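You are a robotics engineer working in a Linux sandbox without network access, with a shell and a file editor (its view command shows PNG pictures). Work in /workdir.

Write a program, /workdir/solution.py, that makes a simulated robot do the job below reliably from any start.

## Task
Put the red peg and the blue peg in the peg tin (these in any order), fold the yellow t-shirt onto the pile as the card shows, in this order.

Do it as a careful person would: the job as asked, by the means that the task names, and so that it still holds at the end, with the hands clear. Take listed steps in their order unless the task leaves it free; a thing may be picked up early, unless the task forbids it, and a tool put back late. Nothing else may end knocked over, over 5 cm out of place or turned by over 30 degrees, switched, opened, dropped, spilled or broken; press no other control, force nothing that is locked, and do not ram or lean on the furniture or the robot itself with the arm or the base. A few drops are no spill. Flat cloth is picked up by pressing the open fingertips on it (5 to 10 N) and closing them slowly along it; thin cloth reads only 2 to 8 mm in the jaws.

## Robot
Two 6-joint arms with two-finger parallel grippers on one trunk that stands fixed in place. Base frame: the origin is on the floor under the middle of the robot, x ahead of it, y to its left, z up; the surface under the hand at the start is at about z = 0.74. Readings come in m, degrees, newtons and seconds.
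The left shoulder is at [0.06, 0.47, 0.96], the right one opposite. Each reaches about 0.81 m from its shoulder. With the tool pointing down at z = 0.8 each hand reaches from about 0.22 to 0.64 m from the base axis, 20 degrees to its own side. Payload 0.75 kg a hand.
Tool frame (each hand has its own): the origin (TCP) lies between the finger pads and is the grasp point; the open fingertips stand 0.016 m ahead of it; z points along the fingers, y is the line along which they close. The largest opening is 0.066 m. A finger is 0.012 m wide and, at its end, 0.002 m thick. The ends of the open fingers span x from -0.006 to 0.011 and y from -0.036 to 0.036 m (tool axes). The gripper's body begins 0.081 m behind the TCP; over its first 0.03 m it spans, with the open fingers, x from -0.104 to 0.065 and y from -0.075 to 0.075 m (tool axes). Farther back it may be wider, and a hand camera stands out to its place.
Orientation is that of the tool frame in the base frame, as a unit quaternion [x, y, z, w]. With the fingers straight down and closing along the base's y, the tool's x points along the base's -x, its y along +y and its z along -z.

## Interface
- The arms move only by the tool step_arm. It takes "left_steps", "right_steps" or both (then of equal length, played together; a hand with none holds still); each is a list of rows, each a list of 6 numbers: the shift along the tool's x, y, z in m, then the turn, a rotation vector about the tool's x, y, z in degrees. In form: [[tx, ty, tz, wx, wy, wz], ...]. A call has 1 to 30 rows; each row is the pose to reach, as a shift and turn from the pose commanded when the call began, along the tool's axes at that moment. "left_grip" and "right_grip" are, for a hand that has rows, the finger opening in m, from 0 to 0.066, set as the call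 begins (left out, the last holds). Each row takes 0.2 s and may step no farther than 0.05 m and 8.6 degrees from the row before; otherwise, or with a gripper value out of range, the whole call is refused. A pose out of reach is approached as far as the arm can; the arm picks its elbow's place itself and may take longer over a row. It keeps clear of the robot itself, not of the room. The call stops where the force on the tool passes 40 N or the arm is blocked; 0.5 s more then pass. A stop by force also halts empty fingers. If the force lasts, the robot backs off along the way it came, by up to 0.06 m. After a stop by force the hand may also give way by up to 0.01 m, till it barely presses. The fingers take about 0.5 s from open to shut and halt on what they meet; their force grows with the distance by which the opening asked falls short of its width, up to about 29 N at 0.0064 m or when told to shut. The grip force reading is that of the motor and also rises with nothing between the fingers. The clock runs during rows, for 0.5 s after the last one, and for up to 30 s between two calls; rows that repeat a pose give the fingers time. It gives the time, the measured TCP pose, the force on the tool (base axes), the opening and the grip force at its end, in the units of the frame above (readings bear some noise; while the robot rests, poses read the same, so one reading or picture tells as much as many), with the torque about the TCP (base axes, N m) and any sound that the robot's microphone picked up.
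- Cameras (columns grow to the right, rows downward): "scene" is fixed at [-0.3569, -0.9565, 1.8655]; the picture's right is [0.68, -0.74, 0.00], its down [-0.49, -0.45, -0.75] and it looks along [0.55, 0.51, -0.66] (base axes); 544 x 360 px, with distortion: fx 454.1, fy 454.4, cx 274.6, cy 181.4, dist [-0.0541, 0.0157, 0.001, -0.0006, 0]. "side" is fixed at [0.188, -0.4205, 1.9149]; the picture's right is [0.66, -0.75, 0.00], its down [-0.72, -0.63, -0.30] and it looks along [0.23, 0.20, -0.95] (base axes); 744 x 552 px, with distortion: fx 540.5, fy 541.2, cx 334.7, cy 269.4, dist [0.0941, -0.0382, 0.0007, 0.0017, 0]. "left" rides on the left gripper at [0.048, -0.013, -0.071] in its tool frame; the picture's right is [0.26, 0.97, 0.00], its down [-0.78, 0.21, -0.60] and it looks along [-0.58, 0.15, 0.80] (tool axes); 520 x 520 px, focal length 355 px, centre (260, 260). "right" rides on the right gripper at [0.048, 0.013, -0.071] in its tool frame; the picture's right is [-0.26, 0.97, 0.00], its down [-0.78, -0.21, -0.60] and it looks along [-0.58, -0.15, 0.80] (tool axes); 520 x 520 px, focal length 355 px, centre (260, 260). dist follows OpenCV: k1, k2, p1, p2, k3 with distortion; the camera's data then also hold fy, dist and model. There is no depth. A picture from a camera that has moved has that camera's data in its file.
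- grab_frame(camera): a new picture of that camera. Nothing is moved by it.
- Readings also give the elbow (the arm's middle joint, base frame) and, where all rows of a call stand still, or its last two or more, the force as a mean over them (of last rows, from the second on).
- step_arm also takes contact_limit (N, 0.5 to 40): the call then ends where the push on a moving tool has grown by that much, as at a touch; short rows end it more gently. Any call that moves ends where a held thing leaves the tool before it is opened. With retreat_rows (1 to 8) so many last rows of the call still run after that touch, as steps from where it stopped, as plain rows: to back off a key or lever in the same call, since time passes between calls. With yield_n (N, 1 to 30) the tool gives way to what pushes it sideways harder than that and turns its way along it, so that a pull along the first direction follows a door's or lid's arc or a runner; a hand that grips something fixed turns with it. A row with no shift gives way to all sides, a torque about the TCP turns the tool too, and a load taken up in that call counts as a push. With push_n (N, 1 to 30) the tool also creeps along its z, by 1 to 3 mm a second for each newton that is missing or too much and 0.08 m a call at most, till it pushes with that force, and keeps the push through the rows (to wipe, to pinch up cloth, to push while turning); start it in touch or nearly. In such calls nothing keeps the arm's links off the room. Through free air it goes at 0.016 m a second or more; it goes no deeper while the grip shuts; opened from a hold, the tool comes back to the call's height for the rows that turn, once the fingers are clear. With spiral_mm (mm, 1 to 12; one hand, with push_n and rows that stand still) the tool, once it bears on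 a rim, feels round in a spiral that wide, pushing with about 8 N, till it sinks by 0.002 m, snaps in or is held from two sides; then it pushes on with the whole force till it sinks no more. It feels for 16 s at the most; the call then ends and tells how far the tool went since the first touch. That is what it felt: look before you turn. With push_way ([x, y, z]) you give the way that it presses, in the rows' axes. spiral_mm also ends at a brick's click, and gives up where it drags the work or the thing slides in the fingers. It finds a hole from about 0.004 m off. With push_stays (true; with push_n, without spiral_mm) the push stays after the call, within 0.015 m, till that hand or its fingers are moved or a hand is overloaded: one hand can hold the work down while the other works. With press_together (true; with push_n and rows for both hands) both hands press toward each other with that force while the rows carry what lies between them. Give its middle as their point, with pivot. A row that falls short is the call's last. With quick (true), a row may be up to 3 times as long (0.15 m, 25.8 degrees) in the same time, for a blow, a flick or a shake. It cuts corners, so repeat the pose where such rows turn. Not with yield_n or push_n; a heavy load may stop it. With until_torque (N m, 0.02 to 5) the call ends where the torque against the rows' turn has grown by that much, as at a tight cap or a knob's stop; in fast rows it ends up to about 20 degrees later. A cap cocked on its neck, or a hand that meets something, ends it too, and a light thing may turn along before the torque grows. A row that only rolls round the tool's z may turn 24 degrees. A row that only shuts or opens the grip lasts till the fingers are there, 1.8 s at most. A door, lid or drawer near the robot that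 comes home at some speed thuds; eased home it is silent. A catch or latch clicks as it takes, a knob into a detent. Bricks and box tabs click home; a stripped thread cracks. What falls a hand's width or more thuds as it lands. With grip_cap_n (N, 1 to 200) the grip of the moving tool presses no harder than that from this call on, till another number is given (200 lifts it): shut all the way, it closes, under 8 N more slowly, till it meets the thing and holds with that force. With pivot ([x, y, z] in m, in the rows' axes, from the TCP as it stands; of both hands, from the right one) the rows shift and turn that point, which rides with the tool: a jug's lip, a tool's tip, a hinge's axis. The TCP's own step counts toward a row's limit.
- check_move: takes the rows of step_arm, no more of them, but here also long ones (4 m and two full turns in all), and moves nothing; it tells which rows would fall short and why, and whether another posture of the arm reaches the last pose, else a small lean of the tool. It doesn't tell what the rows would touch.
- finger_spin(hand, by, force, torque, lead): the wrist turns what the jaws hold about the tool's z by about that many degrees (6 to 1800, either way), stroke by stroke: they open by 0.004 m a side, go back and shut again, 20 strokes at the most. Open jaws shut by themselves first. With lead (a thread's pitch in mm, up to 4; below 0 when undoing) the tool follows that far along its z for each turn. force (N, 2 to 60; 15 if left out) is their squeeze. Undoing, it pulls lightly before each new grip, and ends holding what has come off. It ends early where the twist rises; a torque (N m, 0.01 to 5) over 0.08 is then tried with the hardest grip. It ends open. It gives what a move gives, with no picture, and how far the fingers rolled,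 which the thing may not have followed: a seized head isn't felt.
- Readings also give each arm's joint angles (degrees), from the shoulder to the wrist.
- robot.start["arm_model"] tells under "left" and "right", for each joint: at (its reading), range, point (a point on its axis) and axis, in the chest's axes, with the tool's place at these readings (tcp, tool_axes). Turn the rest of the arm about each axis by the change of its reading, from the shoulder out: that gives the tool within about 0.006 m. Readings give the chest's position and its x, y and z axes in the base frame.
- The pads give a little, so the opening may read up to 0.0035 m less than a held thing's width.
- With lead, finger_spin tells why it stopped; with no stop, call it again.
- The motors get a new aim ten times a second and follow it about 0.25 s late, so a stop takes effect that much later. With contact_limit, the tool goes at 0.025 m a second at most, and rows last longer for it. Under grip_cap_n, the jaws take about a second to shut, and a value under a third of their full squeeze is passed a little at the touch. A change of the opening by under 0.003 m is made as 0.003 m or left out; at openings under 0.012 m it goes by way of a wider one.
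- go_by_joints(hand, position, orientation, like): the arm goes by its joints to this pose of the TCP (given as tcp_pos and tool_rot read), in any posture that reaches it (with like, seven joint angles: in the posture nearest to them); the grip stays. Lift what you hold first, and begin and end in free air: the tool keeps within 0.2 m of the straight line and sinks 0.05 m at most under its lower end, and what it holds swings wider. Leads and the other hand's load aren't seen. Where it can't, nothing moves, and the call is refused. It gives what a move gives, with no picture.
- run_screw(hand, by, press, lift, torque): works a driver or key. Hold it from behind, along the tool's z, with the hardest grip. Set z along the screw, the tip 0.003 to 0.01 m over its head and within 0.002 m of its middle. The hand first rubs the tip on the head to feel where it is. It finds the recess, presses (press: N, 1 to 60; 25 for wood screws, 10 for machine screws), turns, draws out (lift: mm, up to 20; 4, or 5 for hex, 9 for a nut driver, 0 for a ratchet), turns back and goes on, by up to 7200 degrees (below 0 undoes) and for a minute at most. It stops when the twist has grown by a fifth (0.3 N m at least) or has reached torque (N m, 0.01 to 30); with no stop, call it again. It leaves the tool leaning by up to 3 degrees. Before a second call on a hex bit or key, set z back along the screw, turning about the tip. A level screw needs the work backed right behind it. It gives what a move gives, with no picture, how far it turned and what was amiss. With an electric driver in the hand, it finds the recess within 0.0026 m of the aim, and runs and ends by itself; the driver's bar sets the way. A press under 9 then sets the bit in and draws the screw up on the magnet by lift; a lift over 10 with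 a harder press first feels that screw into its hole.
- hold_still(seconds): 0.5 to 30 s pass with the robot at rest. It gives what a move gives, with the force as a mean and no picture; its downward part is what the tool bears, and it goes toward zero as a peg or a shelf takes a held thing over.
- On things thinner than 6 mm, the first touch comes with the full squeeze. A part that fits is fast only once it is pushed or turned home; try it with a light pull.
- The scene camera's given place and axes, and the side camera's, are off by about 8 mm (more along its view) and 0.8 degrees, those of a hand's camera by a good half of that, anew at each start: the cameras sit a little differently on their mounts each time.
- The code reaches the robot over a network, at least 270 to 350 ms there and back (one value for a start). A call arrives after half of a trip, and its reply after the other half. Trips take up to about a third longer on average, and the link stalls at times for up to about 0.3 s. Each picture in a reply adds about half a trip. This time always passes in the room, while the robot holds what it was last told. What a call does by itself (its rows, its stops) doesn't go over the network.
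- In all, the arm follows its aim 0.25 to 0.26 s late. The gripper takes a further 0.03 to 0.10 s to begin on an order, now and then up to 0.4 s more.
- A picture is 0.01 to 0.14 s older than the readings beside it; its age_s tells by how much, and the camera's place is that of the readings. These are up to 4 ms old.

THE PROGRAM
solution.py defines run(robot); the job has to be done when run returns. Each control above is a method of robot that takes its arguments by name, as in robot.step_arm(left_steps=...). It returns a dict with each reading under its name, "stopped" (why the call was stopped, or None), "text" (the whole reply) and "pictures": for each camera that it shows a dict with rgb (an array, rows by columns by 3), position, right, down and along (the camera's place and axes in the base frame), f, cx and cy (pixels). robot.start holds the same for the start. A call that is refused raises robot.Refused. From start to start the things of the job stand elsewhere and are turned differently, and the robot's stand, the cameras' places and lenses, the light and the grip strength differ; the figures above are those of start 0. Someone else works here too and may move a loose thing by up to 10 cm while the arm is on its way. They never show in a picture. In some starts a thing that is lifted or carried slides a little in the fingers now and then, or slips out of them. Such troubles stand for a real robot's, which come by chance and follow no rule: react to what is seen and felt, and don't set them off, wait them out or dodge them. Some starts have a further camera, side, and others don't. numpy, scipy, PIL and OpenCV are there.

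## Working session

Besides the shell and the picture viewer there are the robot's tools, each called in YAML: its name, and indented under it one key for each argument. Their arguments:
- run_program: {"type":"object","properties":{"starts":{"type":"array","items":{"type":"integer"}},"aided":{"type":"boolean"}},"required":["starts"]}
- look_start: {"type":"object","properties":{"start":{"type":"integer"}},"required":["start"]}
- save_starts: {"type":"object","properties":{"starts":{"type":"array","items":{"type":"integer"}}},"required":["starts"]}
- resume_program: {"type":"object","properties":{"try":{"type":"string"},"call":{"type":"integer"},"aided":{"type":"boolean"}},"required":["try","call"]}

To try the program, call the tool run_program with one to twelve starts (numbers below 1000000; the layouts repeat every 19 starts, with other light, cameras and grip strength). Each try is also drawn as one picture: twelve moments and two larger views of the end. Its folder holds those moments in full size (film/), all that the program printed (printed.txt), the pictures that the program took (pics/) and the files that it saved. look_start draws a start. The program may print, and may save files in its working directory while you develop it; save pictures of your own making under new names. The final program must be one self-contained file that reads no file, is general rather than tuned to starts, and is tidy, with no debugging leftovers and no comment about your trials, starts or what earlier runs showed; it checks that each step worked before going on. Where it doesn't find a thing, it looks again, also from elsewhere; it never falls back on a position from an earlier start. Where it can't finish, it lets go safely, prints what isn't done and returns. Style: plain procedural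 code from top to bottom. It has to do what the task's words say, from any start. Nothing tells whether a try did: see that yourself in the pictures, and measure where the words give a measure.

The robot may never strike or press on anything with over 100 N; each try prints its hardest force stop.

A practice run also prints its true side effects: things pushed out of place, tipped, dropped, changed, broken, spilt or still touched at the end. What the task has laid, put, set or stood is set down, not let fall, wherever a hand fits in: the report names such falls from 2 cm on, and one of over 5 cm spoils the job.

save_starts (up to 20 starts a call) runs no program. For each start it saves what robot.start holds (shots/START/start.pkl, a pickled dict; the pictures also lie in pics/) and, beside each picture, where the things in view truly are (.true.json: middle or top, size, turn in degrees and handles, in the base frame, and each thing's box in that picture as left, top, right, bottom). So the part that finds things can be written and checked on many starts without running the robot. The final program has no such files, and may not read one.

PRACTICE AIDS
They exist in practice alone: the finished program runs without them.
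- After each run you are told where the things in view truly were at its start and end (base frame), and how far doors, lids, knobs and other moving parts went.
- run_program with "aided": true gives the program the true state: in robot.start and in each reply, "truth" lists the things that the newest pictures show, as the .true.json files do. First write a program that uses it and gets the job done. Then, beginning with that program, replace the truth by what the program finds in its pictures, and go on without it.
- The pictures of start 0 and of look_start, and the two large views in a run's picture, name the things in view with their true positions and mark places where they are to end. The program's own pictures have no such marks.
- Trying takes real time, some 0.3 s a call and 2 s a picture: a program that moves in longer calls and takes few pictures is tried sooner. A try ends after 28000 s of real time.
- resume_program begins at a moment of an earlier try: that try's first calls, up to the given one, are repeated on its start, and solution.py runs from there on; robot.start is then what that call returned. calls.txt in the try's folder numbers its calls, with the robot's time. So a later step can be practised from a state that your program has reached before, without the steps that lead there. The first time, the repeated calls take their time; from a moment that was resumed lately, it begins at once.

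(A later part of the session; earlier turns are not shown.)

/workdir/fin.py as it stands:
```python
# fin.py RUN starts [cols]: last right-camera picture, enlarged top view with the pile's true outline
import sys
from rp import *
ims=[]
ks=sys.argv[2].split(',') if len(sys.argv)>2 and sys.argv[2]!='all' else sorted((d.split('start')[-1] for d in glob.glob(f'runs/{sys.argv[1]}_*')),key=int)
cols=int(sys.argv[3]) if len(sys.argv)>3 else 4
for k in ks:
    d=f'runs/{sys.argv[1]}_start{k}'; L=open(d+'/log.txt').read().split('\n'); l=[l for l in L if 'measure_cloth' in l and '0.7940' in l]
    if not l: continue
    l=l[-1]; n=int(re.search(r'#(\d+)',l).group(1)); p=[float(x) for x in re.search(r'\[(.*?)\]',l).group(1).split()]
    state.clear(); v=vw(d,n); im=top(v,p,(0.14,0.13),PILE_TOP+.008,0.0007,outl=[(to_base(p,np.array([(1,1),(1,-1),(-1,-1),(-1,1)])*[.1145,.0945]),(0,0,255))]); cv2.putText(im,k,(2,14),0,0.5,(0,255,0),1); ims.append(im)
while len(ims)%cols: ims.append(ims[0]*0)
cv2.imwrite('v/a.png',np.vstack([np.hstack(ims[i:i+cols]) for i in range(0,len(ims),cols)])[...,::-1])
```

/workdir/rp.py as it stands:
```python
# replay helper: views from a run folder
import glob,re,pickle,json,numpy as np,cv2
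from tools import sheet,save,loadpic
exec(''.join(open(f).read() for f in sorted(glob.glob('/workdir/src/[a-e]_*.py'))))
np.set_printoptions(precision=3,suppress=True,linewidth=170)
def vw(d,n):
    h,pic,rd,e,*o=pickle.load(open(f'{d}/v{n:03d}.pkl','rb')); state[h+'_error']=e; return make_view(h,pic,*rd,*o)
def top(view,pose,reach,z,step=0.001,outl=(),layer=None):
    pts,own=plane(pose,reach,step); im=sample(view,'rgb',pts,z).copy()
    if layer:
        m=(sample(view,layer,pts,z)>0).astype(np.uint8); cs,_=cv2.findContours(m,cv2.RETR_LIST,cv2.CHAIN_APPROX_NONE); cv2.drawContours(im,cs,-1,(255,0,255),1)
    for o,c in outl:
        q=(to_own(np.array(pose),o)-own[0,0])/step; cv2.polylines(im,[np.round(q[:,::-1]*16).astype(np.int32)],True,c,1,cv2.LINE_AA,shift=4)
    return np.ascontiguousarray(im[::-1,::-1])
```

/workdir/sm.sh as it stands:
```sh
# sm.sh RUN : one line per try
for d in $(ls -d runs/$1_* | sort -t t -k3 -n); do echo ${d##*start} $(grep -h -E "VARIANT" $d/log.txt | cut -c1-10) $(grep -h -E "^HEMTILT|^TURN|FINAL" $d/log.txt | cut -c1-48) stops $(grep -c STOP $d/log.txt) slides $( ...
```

run_program:
  starts: [931,951,1122,1085,955,1164,995,1011,925,922,987,929]
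  aided: true

```text
start 931: the program ran to its end; ended at 778 s after 471 calls; force stops 0; side effects: none; picture: runs/026_start931/film.png
truly, at the start (base frame, m): red peg middle [0.324, 0.203, 0.748], turned -159.0 degrees; wash tin top [0.395, 0.07, 0.744], turned -90.0 degrees; blue peg middle [0.28, 0.014, 0.748], turned 105.0 degrees; yellow t-shirt middle [0.431, -0.28, 0.742], its own corners (two of the hem, then the upper outer ends) [[0.209, -0.458, 0.742], [0.191, -0.126, 0.742], [0.533, -0.022, 0.743], [0.559, -0.526, 0.743]], the middle of its top edge [0.634, -0.269, 0.742], 100% lying open; peg tin middle [0.395, 0.07, 0.757], turned -90.0 degrees
truly, at the end (base frame, m): red peg middle [0.318, 0.206, 0.748], turned -167.0 degrees; wash tin top [0.395, 0.07, 0.744], turned -90.0 degrees; blue peg middle [0.283, 0.018, 0.748], turned 105.0 degrees; yellow t-shirt middle [0.338, -0.706, 0.8], its own corners (two of the hem, then the upper outer ends) [[0.4, -0.75, 0.791], [0.405, -0.73, 0.799], [0.392, -0.664, 0.786], [0.359, -0.774, 0.798]], the middle of its top edge [0.443, -0.733, 0.786], 24% lying open; folded blue t-shirt middle [0.344, -0.709, 0.771], turned -105.0 degrees; folded green t-shirt middle [0.354, -0.709, 0.75], turned -108.0 degrees
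Not done: the red peg is not in the tin.
Not done: the blue peg is not in the tin.

start 951: the program ran to its end; ended at 802 s after 491 calls; force stops 0; side effects: none; picture: runs/026_start951/film.png
truly, at the start (base frame, m): red peg middle [0.322, 0.294, 0.748], turned -81.0 degrees; wash tin top [0.445, 0.22, 0.744], turned -90.0 degrees; blue peg middle [0.41, 0.106, 0.748], turned 21.0 degrees; yellow t-shirt middle [0.481, -0.129, 0.742], its own corners (two of the hem, then the upper outer ends) [[0.259, -0.308, 0.742], [0.241, 0.025, 0.742], [0.583, 0.129, 0.743], [0.609, -0.376, 0.743]], the middle of its top edge [0.684, -0.119, 0.742], 100% lying open; peg tin middle [0.445, 0.22, 0.757], turned -90.0 degrees; folded blue t-shirt middle [0.393, -0.514, 0.771], turned -94.0 degrees
truly, at the end (base frame, m): red peg middle [0.331, 0.299, 0.748], turned -84.0 degrees; wash tin top [0.445, 0.22, 0.744], turned -90.0 degrees; blue peg middle [0.413, 0.103, 0.748], turned 21.0 degrees; yellow t-shirt middle [0.364, -0.51, 0.795], its own corners (two of the hem, then the upper outer ends) [[0.455, -0.453, 0.792], [0.443, -0.515, 0.792], [0.412, -0.473, 0.789], [0.413, -0.562, 0.797]], the middle of its top edge [0.479, -0.514, 0.783], 27% lying open; folded blue t-shirt middle [0.392, -0.517, 0.771], turned -93.0 degrees; folded green t-shirt middle [0.403, -0.516, 0.75], turned -96.0 degrees; peg tin middle [0.445, 0.22, 0.757], turned -90.0 degrees
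Not done: the red peg is not in the tin.
Not done: the blue peg is not in the tin.

start 1122: the program ran to its end; ended at 750 s after 468 calls; force stops 0; side effects: none; picture: runs/026_start1122/film.png
truly, at the start (base frame, m): red peg middle [0.322, 0.294, 0.748], turned -81.0 degrees; wash tin top [0.445, 0.22, 0.744], turned -90.0 degrees; blue peg middle [0.41, 0.106, 0.748], turned 21.0 degrees; yellow t-shirt middle [0.481, -0.129, 0.742], its own corners (two of the hem, then the upper outer ends) [[0.259, -0.308, 0.742], [0.241, 0.025, 0.742], [0.583, 0.129, 0.743], [0.609, -0.376, 0.743]], the middle of its top edge [0.684, -0.119, 0.742], 100% lying open; peg tin middle [0.445, 0.22, 0.757], turned -90.0 degrees
truly, at the end (base frame, m): red peg middle [0.334, 0.295, 0.748], turned -79.0 degrees; wash tin top [0.445, 0.22, 0.744], turned -90.0 degrees; blue peg middle [0.413, 0.103, 0.748], turned 24.0 degrees; yellow t-shirt middle [0.371, -0.51, 0.796], its own corners (two of the hem, then the upper outer ends) [[0.44, -0.536, 0.791], [0.446, -0.528, 0.8], [0.43, -0.466, 0.795], [0.41, -0.567, 0.801]], the middle of its top edge [0.487, -0.526, 0.783], 26% lying open; folded blue t-shirt middle [0.393, -0.514, 0.771], turned -94.0 degrees; folded green t-shirt middle [0.403, -0.515, 0.75], turned -97.0 degrees; peg tin middle [0.445, 0.22, 0.757], turned -90.0 degrees
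Not done: the red peg is not in the tin.
Not done: the blue peg is not in the tin.

start 1085: the program ran to its end; ended at 743 s after 461 calls; force stops 0; side effects: none; picture: runs/026_start1085/film.png
truly, at the start (base frame, m): red peg middle [0.291, 0.068, 0.748], turned -33.0 degrees; wash tin top [0.445, 0.12, 0.744], turned -90.0 degrees; blue peg middle [0.454, 0.281, 0.748], turned 5.0 degrees; yellow t-shirt middle [0.481, -0.23, 0.742], its own corners (two of the hem, then the upper outer ends) [[0.259, -0.408, 0.742], [0.241, -0.076, 0.742], [0.583, 0.028, 0.743], [0.609, -0.476, 0.743]], the middle of its top edge [0.684, -0.219, 0.742], 100% lying open; peg tin middle [0.445, 0.12, 0.757], turned -90.0 degrees
truly, at the end (base frame, m): red peg middle [0.284, 0.07, 0.748], turned -34.0 degrees; wash tin top [0.445, 0.12, 0.744], turned -90.0 degrees; blue peg middle [0.449, 0.279, 0.748], turned 6.0 degrees; yellow t-shirt middle [0.368, -0.645, 0.797], its own corners (two of the hem, then the upper outer ends) [[0.439, -0.656, 0.79], [0.447, -0.669, 0.789], [0.429, -0.607, 0.79], [0.421, -0.704, 0.796]], the middle of its top edge [0.486, -0.642, 0.783], 26% lying open; folded blue t-shirt middle [0.379, -0.637, 0.771], turned -93.0 degrees; folded green t-shirt middle [0.389, -0.637, 0.75], turned -96.0 degrees
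Not done: the red peg is not in the tin.
Not done: the blue peg is not in the tin.

start 955: the program ran to its end; ended at 738 s after 435 calls; force stops 0; side effects: none; picture: runs/026_start955/film.png
truly, at the start (base frame, m): red peg middle [0.276, 0.146, 0.748], turned -151.0 degrees; wash tin top [0.395, 0.02, 0.744], turned -90.0 degrees; blue peg middle [0.255, -0.077, 0.748], turned 26.0 degrees; yellow t-shirt middle [0.431, -0.33, 0.742], its own corners (two of the hem, then the upper outer ends) [[0.209, -0.508, 0.742], [0.191, -0.176, 0.742], [0.533, -0.072, 0.743], [0.559, -0.576, 0.743]], the middle of its top edge [0.634, -0.319, 0.742], 100% lying open; peg tin middle [0.395, 0.02, 0.757], turned -90.0 degrees; folding card middle [0.789, -0.509, 0.873], turned -85.0 degrees; folded blue t-shirt middle [0.367, -0.737, 0.771], turned -72.0 degrees; folded green t-shirt middle [0.376, -0.726, 0.75], turned -75.0 degrees
truly, at the end (base frame, m): red peg middle [0.256, 0.198, 0.748], turned -154.0 degrees; wash tin top [0.395, 0.02, 0.744], turned -90.0 degrees; blue peg middle [0.257, -0.078, 0.748], turned 26.0 degrees; yellow t-shirt middle [0.359, -0.743, 0.797], its own corners (two of the hem, then the upper outer ends) [[0.44, -0.735, 0.788], [0.432, -0.74, 0.794], [0.388, -0.673, 0.79], [0.411, -0.788, 0.802]], the middle of its top edge [0.461, -0.685, 0.783], 27% lying open; folded blue t-shirt middle [0.367, -0.737, 0.771], turned -72.0 degrees; folded green t-shirt middle [0.376, -0.726, 0.75], turned -75.0 degrees
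Not done: the red peg is not in the tin.
Not done: the blue peg is not in the tin.

start 1164: the program ran to its end; ended at 742 s after 445 calls; force stops 0; side effects: none; picture: runs/026_start1164/film.png
truly, at the start (base frame, m): red peg middle [0.276, 0.146, 0.748], turned -151.0 degrees; wash tin top [0.395, 0.02, 0.744], turned -90.0 degrees; blue peg middle [0.255, -0.077, 0.748], turned 26.0 degrees; yellow t-shirt middle [0.431, -0.329, 0.742], its own corners (two of the hem, then the upper outer ends) [[0.209, -0.508, 0.742], [0.191, -0.175, 0.742], [0.533, -0.071, 0.743], [0.559, -0.576, 0.743]], the middle of its top edge [0.634, -0.319, 0.742], 100% lying open; peg tin middle [0.395, 0.02, 0.757], turned -90.0 degrees
truly, at the end (base frame, m): red peg middle [0.279, 0.145, 0.748], turned -157.0 degrees; wash tin top [0.395, 0.02, 0.744], turned -90.0 degrees; blue peg middle [0.254, -0.072, 0.748], turned 22.0 degrees; yellow t-shirt middle [0.363, -0.743, 0.796], its own corners (two of the hem, then the upper outer ends) [[0.426, -0.731, 0.789], [0.427, -0.726, 0.794], [0.41, -0.671, 0.794], [0.427, -0.767, 0.797]], the middle of its top edge [0.477, -0.723, 0.783], 27% lying open; folded blue t-shirt middle [0.367, -0.736, 0.771], turned -72.0 degrees; folded green t-shirt middle [0.376, -0.726, 0.75], turned -75.0 degrees
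Not done: the red peg is not in the tin.
Not done: the blue peg is not in the tin.

start 995: the program ran to its end; ended at 752 s after 461 calls; force stops 0; side effects: none; picture: runs/026_start995/film.png
truly, at the start (base frame, m): red peg middle [0.352, 0.227, 0.748], turned -32.0 degrees; wash tin top [0.445, 0.12, 0.744], turned -90.0 degrees; blue peg middle [0.298, 0.072, 0.748], turned -154.0 degrees; yellow t-shirt middle [0.481, -0.23, 0.742], its own corners (two of the hem, then the upper outer ends) [[0.259, -0.408, 0.742], [0.241, -0.076, 0.742], [0.583, 0.028, 0.743], [0.609, -0.476, 0.743]], the middle of its top edge [0.684, -0.219, 0.742], 100% lying open; peg tin middle [0.445, 0.12, 0.757], turned -90.0 degrees
truly, at the end (base frame, m): red peg middle [0.341, 0.228, 0.748], turned -29.0 degrees; wash tin top [0.445, 0.12, 0.744], turned -90.0 degrees; blue peg middle [0.302, 0.074, 0.748], turned -153.0 degrees; yellow t-shirt middle [0.432, -0.656, 0.796], its own corners (two of the hem, then the upper outer ends) [[0.513, -0.655, 0.79], [0.51, -0.66, 0.794], [0.483, -0.612, 0.793], [0.486, -0.695, 0.801]], the middle of its top edge [0.539, -0.605, 0.783], 28% lying open; folded blue t-shirt middle [0.446, -0.647, 0.771], turned -76.0 degrees; folded green t-shirt middle [0.456, -0.634, 0.75], turned -78.0 degrees; peg tin middle [0.445, 0.12, 0.757], turned -90.0 degrees
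Not done: the red peg is not in the tin.
Not done: the blue peg is not in the tin.

start 1011: the program ran to its end; ended at 753 s after 468 calls; force stops 0; side effects: none; picture: runs/026_start1011/film.png
truly, at the start (base frame, m): red peg middle [0.369, 0.033, 0.748], turned -163.0 degrees; wash tin top [0.418, 0.176, 0.744], turned -157.0 degrees; blue peg middle [0.268, 0.247, 0.748], turned 170.0 degrees; yellow t-shirt middle [0.481, -0.23, 0.742], its own corners (two of the hem, then the upper outer ends) [[0.259, -0.408, 0.742], [0.241, -0.076, 0.742], [0.583, 0.028, 0.743], [0.609, -0.476, 0.743]], the middle of its top edge [0.684, -0.219, 0.742], 100% lying open; peg tin middle [0.418, 0.176, 0.757], turned -157.0 degrees
truly, at the end (base frame, m): red peg middle [0.373, 0.032, 0.748], turned -164.0 degrees; wash tin top [0.418, 0.176, 0.744], turned -157.0 degrees; blue peg middle [0.26, 0.245, 0.748], turned 173.0 degrees; yellow t-shirt middle [0.441, -0.646, 0.796], its own corners (two of the hem, then the upper outer ends) [[0.509, -0.66, 0.79], [0.514, -0.681, 0.786], [0.509, -0.622, 0.793], [0.476, -0.71, 0.801]], the middle of its top edge [0.556, -0.662, 0.783], 27% lying open; folded blue t-shirt middle [0.448, -0.641, 0.771], turned -98.0 degrees; folded green t-shirt middle [0.458, -0.644, 0.75], turned -101.0 degrees; peg tin middle [0.418, 0.176, 0.757], turned -157.0 degrees
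Not done: the red peg is not in the tin.
Not done: the blue peg is not in the tin.

start 925: the program ran to its end; ended at 748 s after 460 calls; force stops 0; side effects: none; picture: runs/026_start925/film.png
truly, at the start (base frame, m): red peg middle [0.308, 0.075, 0.748], turned 177.0 degrees; wash tin top [0.445, 0.07, 0.744], turned -90.0 degrees; blue peg middle [0.368, -0.081, 0.748], turned -5.0 degrees; yellow t-shirt middle [0.481, -0.28, 0.742], its own corners (two of the hem, then the upper outer ends) [[0.259, -0.458, 0.742], [0.241, -0.126, 0.742], [0.583, -0.022, 0.743], [0.609, -0.526, 0.743]], the middle of its top edge [0.684, -0.269, 0.742], 100% lying open; peg tin middle [0.445, 0.07, 0.757], turned -90.0 degrees
truly, at the end (base frame, m): red peg middle [0.31, 0.068, 0.748], turned 175.0 degrees; wash tin top [0.445, 0.07, 0.744], turned -90.0 degrees; blue peg middle [0.368, -0.077, 0.748], turned -6.0 degrees; yellow t-shirt middle [0.468, -0.708, 0.794], its own corners (two of the hem, then the upper outer ends) [[0.528, -0.604, 0.788], [0.537, -0.697, 0.789], [0.494, -0.642, 0.788], [0.533, -0.726, 0.797]], the middle of its top edge [0.584, -0.669, 0.783], 30% lying open; folded blue t-shirt middle [0.48, -0.703, 0.771], turned -70.0 degrees; folded green t-shirt middle [0.488, -0.694, 0.75], turned -73.0 degrees; folding card middle [0.828, -0.569, 0.873], turned -90.0 degrees
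Not done: the red peg is not in the tin.
Not done: the blue peg is not in the tin.

start 922: the program ran to its end; ended at 650 s after 421 calls; force stops 0; side effects: none; picture: runs/026_start922/film.png
truly, at the start (base frame, m): red peg middle [0.363, 0.332, 0.748], turned -107.0 degrees; wash tin top [0.445, 0.17, 0.744], turned -90.0 degrees; blue peg middle [0.348, 0.129, 0.748], turned -96.0 degrees; yellow t-shirt middle [0.481, -0.18, 0.742], its own corners (two of the hem, then the upper outer ends) [[0.259, -0.358, 0.742], [0.241, -0.026, 0.742], [0.583, 0.078, 0.743], [0.609, -0.426, 0.743]], the middle of its top edge [0.684, -0.169, 0.742], 100% lying open; peg tin middle [0.445, 0.17, 0.757], turned -90.0 degrees
truly, at the end (base frame, m): red peg middle [0.432, 0.343, 0.748], turned -100.0 degrees; wash tin top [0.445, 0.17, 0.744], turned -90.0 degrees; blue peg middle [0.354, 0.132, 0.748], turned -95.0 degrees; yellow t-shirt middle [0.469, -0.621, 0.797], its own corners (two of the hem, then the upper outer ends) [[0.54, -0.611, 0.791], [0.538, -0.61, 0.795], [0.508, -0.562, 0.797], [0.525, -0.671, 0.801]], the middle of its top edge [0.559, -0.589, 0.783], 26% lying open; folded blue t-shirt middle [0.481, -0.613, 0.771], turned -77.0 degrees; folded green t-shirt middle [0.491, -0.6, 0.75], turned -79.0 degrees; folding card middle [0.792, -0.504, 0.873], turned -92.0 degrees; peg tin middle [0.445, 0.17, 0.757], turned -90.0 degrees
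Not done: the red peg is not in the tin.
Not done: the blue peg is not in the tin.

start 987: the program ran to its end; ended at 663 s after 420 calls; force stops 0; side effects: none; picture: runs/026_start987/film.png
truly, at the start (base frame, m): red peg middle [0.461, 0.207, 0.748], turned 179.0 degrees; wash tin top [0.545, 0.07, 0.744], turned -90.0 degrees; blue peg middle [0.437, 0.077, 0.748], turned 42.0 degrees; yellow t-shirt middle [0.581, -0.28, 0.742], its own corners (two of the hem, then the upper outer ends) [[0.359, -0.458, 0.742], [0.341, -0.126, 0.742], [0.683, -0.022, 0.743], [0.709, -0.526, 0.743]], the middle of its top edge [0.784, -0.269, 0.742], 100% lying open; peg tin middle [0.545, 0.07, 0.757], turned -90.0 degrees
truly, at the end (base frame, m): red peg middle [0.455, 0.201, 0.748], turned 179.0 degrees; wash tin top [0.545, 0.07, 0.744], turned -90.0 degrees; blue peg middle [0.443, 0.073, 0.748], turned 46.0 degrees; yellow t-shirt middle [0.517, -0.671, 0.794], its own corners (two of the hem, then the upper outer ends) [[0.592, -0.572, 0.789], [0.6, -0.652, 0.791], [0.553, -0.612, 0.789], [0.578, -0.704, 0.795]], the middle of its top edge [0.619, -0.634, 0.781], 27% lying open; folded blue t-shirt middle [0.508, -0.669, 0.771], turned -61.0 degrees; folded green t-shirt middle [0.515, -0.665, 0.75], turned -64.0 degrees
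Not done: the red peg is not in the tin.
Not done: the blue peg is not in the tin.

start 929: the program ran to its end; ended at 640 s after 438 calls; force stops 1, the hardest at 40 N; side effects: none; picture: runs/026_start929/film.png
truly, at the start (base frame, m): red peg middle [0.328, 0.06, 0.748], turned -82.0 degrees; wash tin top [0.495, 0.12, 0.744], turned -90.0 degrees; blue peg middle [0.392, 0.129, 0.748], turned 123.0 degrees; yellow t-shirt middle [0.531, -0.229, 0.742], its own corners (two of the hem, then the upper outer ends) [[0.309, -0.408, 0.742], [0.291, -0.075, 0.742], [0.633, 0.029, 0.743], [0.659, -0.475, 0.743]], the middle of its top edge [0.734, -0.219, 0.742], 100% lying open; peg tin middle [0.495, 0.12, 0.757], turned -90.0 degrees
truly, at the end (base frame, m): red peg middle [0.349, 0.065, 0.748], turned -85.0 degrees; wash tin top [0.495, 0.12, 0.744], turned -90.0 degrees; blue peg middle [0.402, 0.133, 0.748], turned 124.0 degrees; yellow t-shirt middle [0.454, -0.613, 0.797], its own corners (two of the hem, then the upper outer ends) [[0.505, -0.617, 0.789], [0.527, -0.611, 0.789], [0.504, -0.549, 0.792], [0.525, -0.64, 0.796]], the middle of its top edge [0.572, -0.599, 0.782], 26% lying open; folded blue t-shirt middle [0.455, -0.606, 0.771], turned -76.0 degrees; folded green t-shirt middle [0.465, -0.594, 0.75], turned -78.0 degrees
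Not done: the red peg is not in the tin.
Not done: the blue peg is not in the tin.
```

```bash
cd /workdir; bash sm.sh 026; python3 fin.py 026 all 6; python3 -c "
import pickle,glob
print(pickle.load(open(sorted(glob.glob('runs/026_start931/t*.pkl'))[-1],'rb')))"
```

```text
922 VARIANT 0 HEMTILT 7 0.268 TURN 0 18 FINAL [-5. -2.] -2.0 [218. 169.] 0.939 stops 1 slides 1
925 VARIANT 0 HEMTILT 7 0.272 TURN 0 6 FINAL [-1. 1.] 0.5 [228. 187.] 0.869 stops 1 slides 1
929 VARIANT 0 HEMTILT 7 0.294 TURN 0 18 FINAL [ 7. -7.] -7.5 [227. 173.] 0.933 stops 1 slides 1
931 VARIANT 1 HEMTILT 7 0.266 TURN 0 18 FINAL [2. 3.] -5.5 [208. 177.] 0.787 stops 1 slides 1
951 VARIANT 0 HEMTILT 7 0.276 TURN 0 18 FINAL [-17. 6.] -1.5 [212. 188.] 0.827 stops 1 slides 4
955 VARIANT 0 HEMTILT 7 0.259 TURN 0 18 FINAL [-1. -2.] 0.0 [213. 186.] 0.93 stops 6 slides 1
987 VARIANT 1 HEMTILT 7 0.354 TURN 6 0 FINAL [19. -3.] -10.0 [217. 184.] 0.826 stops 5 slides 1
995 VARIANT 0 HEMTILT 7 0.272 TURN 0 18 FINAL [-6. -3.] 1.5 [217. 187.] 0.829 stops 2 slides 1
1011 VARIANT 1 HEMTILT 7 0.271 TURN 0 18 FINAL [ 2. -6.] -5.5 [217. 181.] 0.858 stops 2 slides 1
1085 VARIANT 1 HEMTILT 7 0.272 TURN 0 18 FINAL [ 0. -9.] -2.0 [221. 185.] 0.816 stops 1 slides 1
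1122 VARIANT 1 HEMTILT 7 0.274 TURN 0 18 FINAL [-9. 4.] -2.5 [223. 177.] 0.849 stops 1 slides 3
1164 VARIANT 1 HEMTILT 7 0.264 TURN 0 18 FINAL [ 3. -7.] -6.0 [218. 173.] 0.846 stops 7 slides 1
[{'name': 'red peg', 'centre': [0.318, 0.206, 0.748], 'size': [0.09, 0.016, 0.016], 'yaw': -167.0, 'tilt': 0, 'foot_top_z': [0.74, 0.756]}, {'name': 'wash tin', 'top': [0.395, 0.07, 0.744], 'size': [0.134, 0.064], 'yaw': -90.0}, {'name': 'blue peg', 'centre': [0.283, 0.018, 0.748], 'size': [0.09, 0.016, 0.016], 'yaw': 105.0, 'tilt': 0, 'foot_top_z': [0.74, 0.756]}, {'name': 'yellow t-shirt', 'centre': [0.338, -0.706, 0.8], 'corners': [[0.221, -0.731, 0.806], [0.411, -0.812, 0.8], [0.472, -0.685, 0.783], [0.297, -0.6, 0.797]], 'top_z': 0.834, 'own_corners': [[0.4, -0.75, 0.791], [0.405, -0.73, 0.799], [0.392, -0.664, 0.786], [0.359, -0.774, 0.798]], 'lies_open': 0.24, 'neck': [0.443, -0.733, 0.786]}, {'name': 'folded blue t-shirt', 'centre': [0.344, -0.709, 0.771], 'size': [0.189, 0.229, 0.021], 'yaw': -105.0, 'tilt': 0, 'foot_top_z': [0.761, 0.782]}, {'name': 'folded green t-shirt', 'centre': [0.354, -0.709, 0.75], 'size': [0.189, 0.229, 0.021], 'yaw': -108.0, 'tilt': 0, 'foot_top_z': [0.738, 0.762]}]
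```

View /workdir/v/a.png

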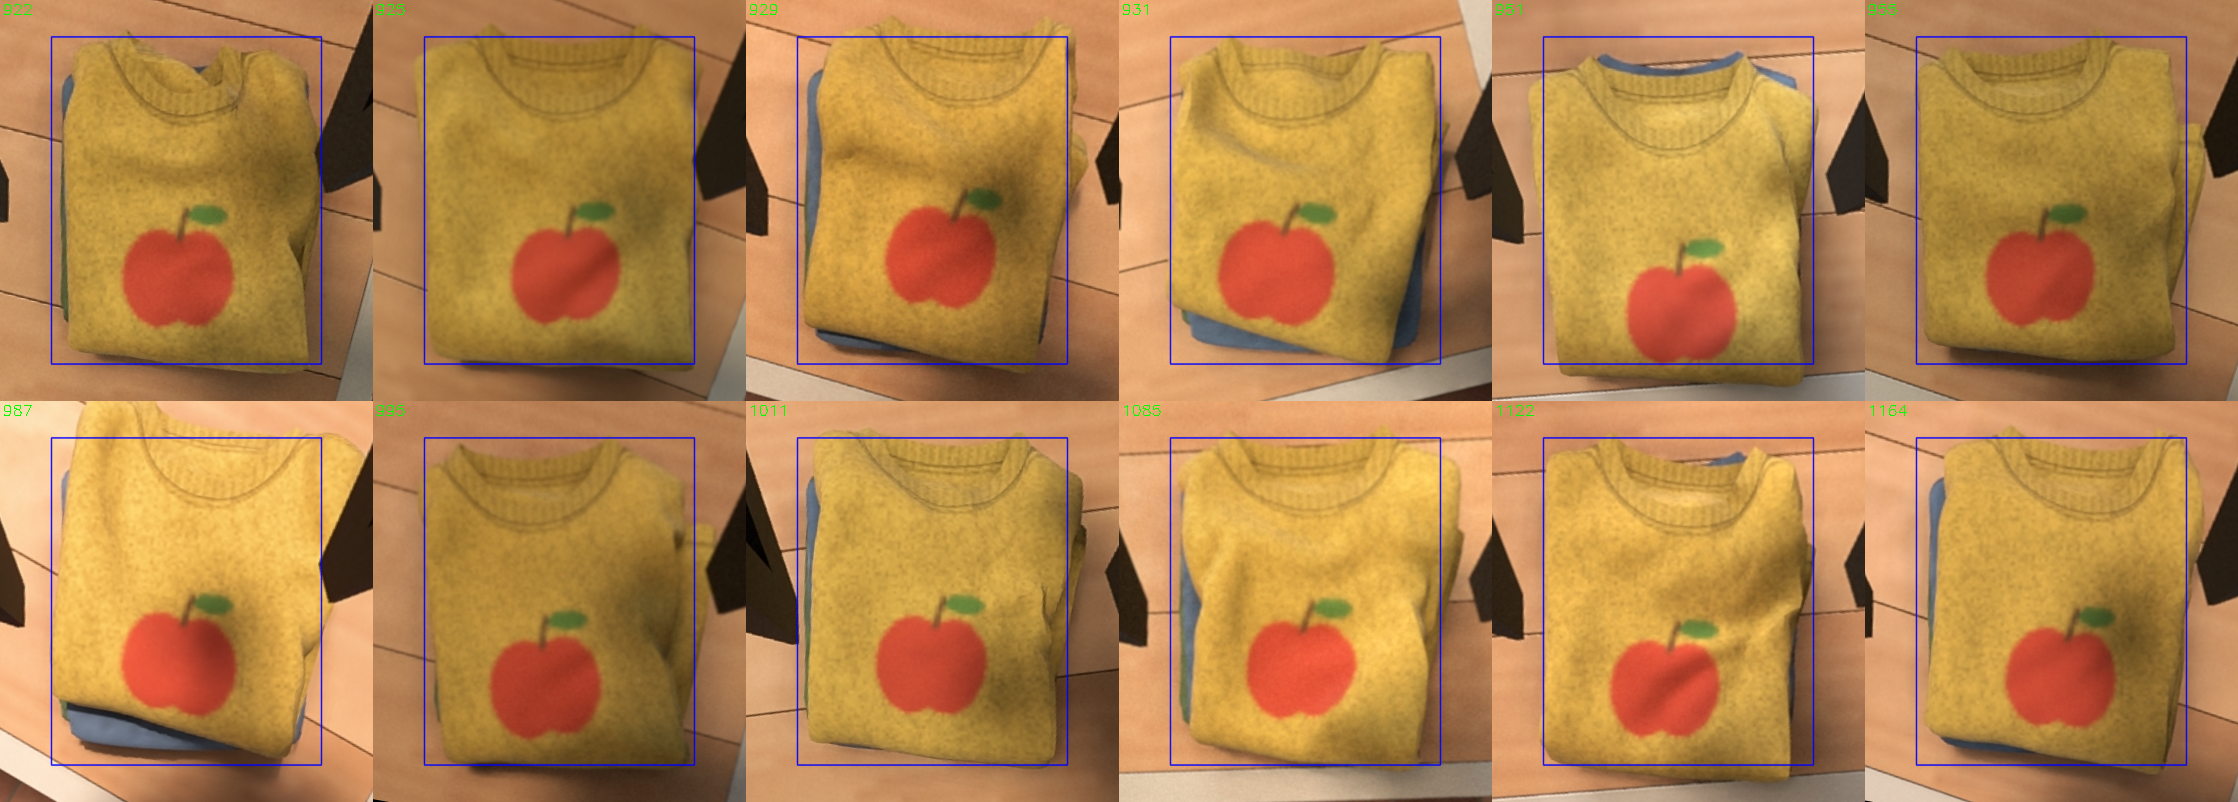

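```bash
cd /workdir && ls && cat src/d_pegs.py
```

```text
apex.py
build.sh
cstat.py
exp
fin.py
ks.py
os_.py
pics
pt.py
rp.py
rs.py
runs
shots
show.py
show2.py
sm.sh
solution.py
src
start0
sv.py
t1.py
t10.py
t11.py
t12.py
t13.py
t14.py
t15.py
t16.py
t17.py
t18.py
t19.py
t2.py
t20.py
t21.py
t22.py
t23.py
t24.py
t25.py
t26.py
t3.py
t4.py
t5.py
t6.py
t7.py
t8.py
t9.py
tools.py
v
var


# ---------------------------------------------------------------- pegs

PEG_AREA = ((0.44, 0.12), (0.25, 0.36))         # middle and half size of the left hand's part of the table
PEG_LOOKOUTS = [(0.38, 0.15), (0.36, 0.0), (0.38, 0.28), (0.33, -0.1), (0.52, 0.1), (0.3, 0.1), (0.52, 0.3)]


def calibrate_left(shirt):
    """Finds the left wrist's error from the shirt, whose true pose the right hand has measured."""
    views = [look("left", on(shirt, u, v), 0.42) for u, v in ((0.28, 0.2), (0.12, 0.14))]
    guesses = [(pitch, side, 0) for pitch in (-4, 0, 4) for side in (-4, 0, 4)]
    fit_outline(views, "yellow", SHIRT, TABLE + 0.002, shirt, freedom=0, wrists=guesses)
    agree = max(search_outline(view, "yellow", SHIRT, TABLE + 0.002, shirt, 0.004, [0], 0.004)[1] for view in views)
    if agree < 0.8 or np.abs(state["left_error"]).max() > 9:
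        state["left_error"] = np.zeros(3)


def heading_of(orientation):
    return bearing(orientation[:, 1]) - 90


def grip_over(point, axis):
    """An orientation of the left hand that closes across an axis at a point; None if out of reach."""
    outward = bearing(point - SHOULDER["left"])
    now = np.clip(wrap(heading_of(aim("left")[1]) - outward), -60, 60)
    roll = now + wrap(axis - outward - now, 180)
    rolls = [roll, wrap(roll + 180)] if abs(now) < 35 and abs(roll) > 55 else [roll]
    for angle, roll, direction in product(range(0, 31, 3), rolls, (outward, outward / 2 - 90, 180)):
        orientation = leaning(facing(outward + roll), direction, angle)
        if all(feasible("left", *tips_at(point + UP * z, orientation)) for z in (-0.004, 0.07)):
            return orientation
    return None


def locate_tin(tin=None):
    """Finds the tin from close by, and from above if need be.  Gives its pose and the close view, or None."""
    heading = 0 if tin is None else tin[2]
    for spot in [None] + PEG_LOOKOUTS:
        if spot is not None:
            tin = find_tin(look("left", at_height(spot, TABLE), 0.4), PEG_AREA[0], 0.33)
        for _ in range(3):
            orientation = None if tin is None else grip_over(at_height(tin, TIN_RIM), tin[2])
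            if orientation is None:
                break
            view = hover("left", at_height(tin[:2] + 0.035 * orientation[:2, 0], TIN_RIM), orientation, 0.045)
            before, tin = tin, find_tin(view, tin, 0.12)
            if tin is not None and np.linalg.norm(tin[:2] - before[:2]) < 0.015:
                return np.array([*tin[:2], heading + wrap(tin[2] - heading, 180)]), view
    return None


def in_tin(view, colour, tin):
    """The place of a peg's head in the tin's frame; None if it isn't seen in there."""
    places = [to_own(tin, head.mean(0)) for head in blobs(view, colour, PEG_TOP + 0.004, tin, 0.1, 0.001) if len(head) > 60]
    return next((place for place in places if np.all(np.abs(place) < (0.066, 0.033))), None)


def locate_peg(colour, hint=None):
    """Finds a peg from above, then from just over it.  Gives its pose, or None."""
    for spot in ([] if hint is None else [hint[:2]]) + PEG_LOOKOUTS:
        peg = find_peg(look("left", at_height(spot, TABLE), 0.38), colour, *PEG_AREA)
        for _ in range(3):
            orientation = None if peg is None else grip_over(at_height(peg, TABLE), peg[2])
            if orientation is None:
                break
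            view = hover("left", at_height(peg[:2] - 0.025 * unit(heading_of(orientation)), TABLE), orientation, 0.065)
            before, peg = peg, find_peg(view, colour, peg, 0.15)
            if peg is not None and np.linalg.norm(peg[:2] - before[:2]) < 0.02:
                return peg
    return None


def lower_to(point, orientation, grip=None):
    """Brings the left hand's fingertips down to a point, allowing for how the arm trails its command.

    Tells whether they got there.
    """
    move("left", [tips_at(point + UP * 0.045, orientation)], step=0.03, grip=grip)
    trail = state["left"][0] - reading("left")[0]
    move("left", [tips_at(point + UP * 0.03 + 0.7 * trail, orientation)], step=0.015)
    trail = 0.3 * trail + 0.7 * (state["left"][0] - reading("left")[0])
    move("left", [tips_at(point + trail, orientation)], step=0.01)
    return reading("left")[0][2] - tips_at(point, orientation)[0][2] < 0.007


def lift_left(grip=None):
    move("left", [(at_height(reading("left")[0], TIN_RIM + 0.06), aim("left")[1])], step=0.02, grip=grip)


def carry_peg(peg, tin, side):
    """Takes a peg by its middle and lays it along one side of the tin.  Gives the place where that ended."""
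    home = at_height(peg, TABLE + 0.003)
    grasp = grip_over(home, peg[2])
    if grasp is None:
        return peg
    lower_to(home, grasp, grip=0.042)
    move("left", [], grip=0.0, hold=2)
    for offset in (0.012, 0.015, 0.009):
        lift_left()
        found = locate_tin(tin) if holds_peg() else None
        if found is None or not holds_peg():
            break
        tin = found[0]
        slot = at_height(to_base(tin, (0, offset * side)), TABLE + 0.009)
        release = grip_over(slot, tin[2])
        if release is not None and lower_to(slot + UP * 0.045 * abs((release @ grasp.T @ way(peg[2]))[2]), release):
            move("left", [], grip=gap("left") + 0.011, hold=1)
            break
    if holds_peg():
        travel("left", *tips_at(home + UP * 0.06, grasp))
        lower_to(home, grasp)
        move("left", [], grip=0.03, hold=1)
    lift_left(max(gap("left"), 0.025))
    return reading("left")[0]


def put_pegs_in_tin():
    """Gives the colours of the pegs that are not seen in the tin at the end."""
    missing, tin, hints = ["red", "blue"], None, {}
    for attempt in range(9):
        found = locate_tin(tin)
        if found is None:
            break
        tin, view = found
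        places = {colour: in_tin(view, colour, tin) for colour in ("red", "blue")}
        missing = [colour for colour, place in places.items() if place is None]
        if not missing or attempt == 8:
            break
        colour = missing[attempt // 3 % len(missing)]
        peg = locate_peg(colour, hints.get(colour))
        if peg is not None:
            taken = [place[1] for place in places.values() if place is not None]
            hints[colour] = carry_peg(peg, tin, -1 if taken and taken[0] > 0 else 1)
    return missing
```

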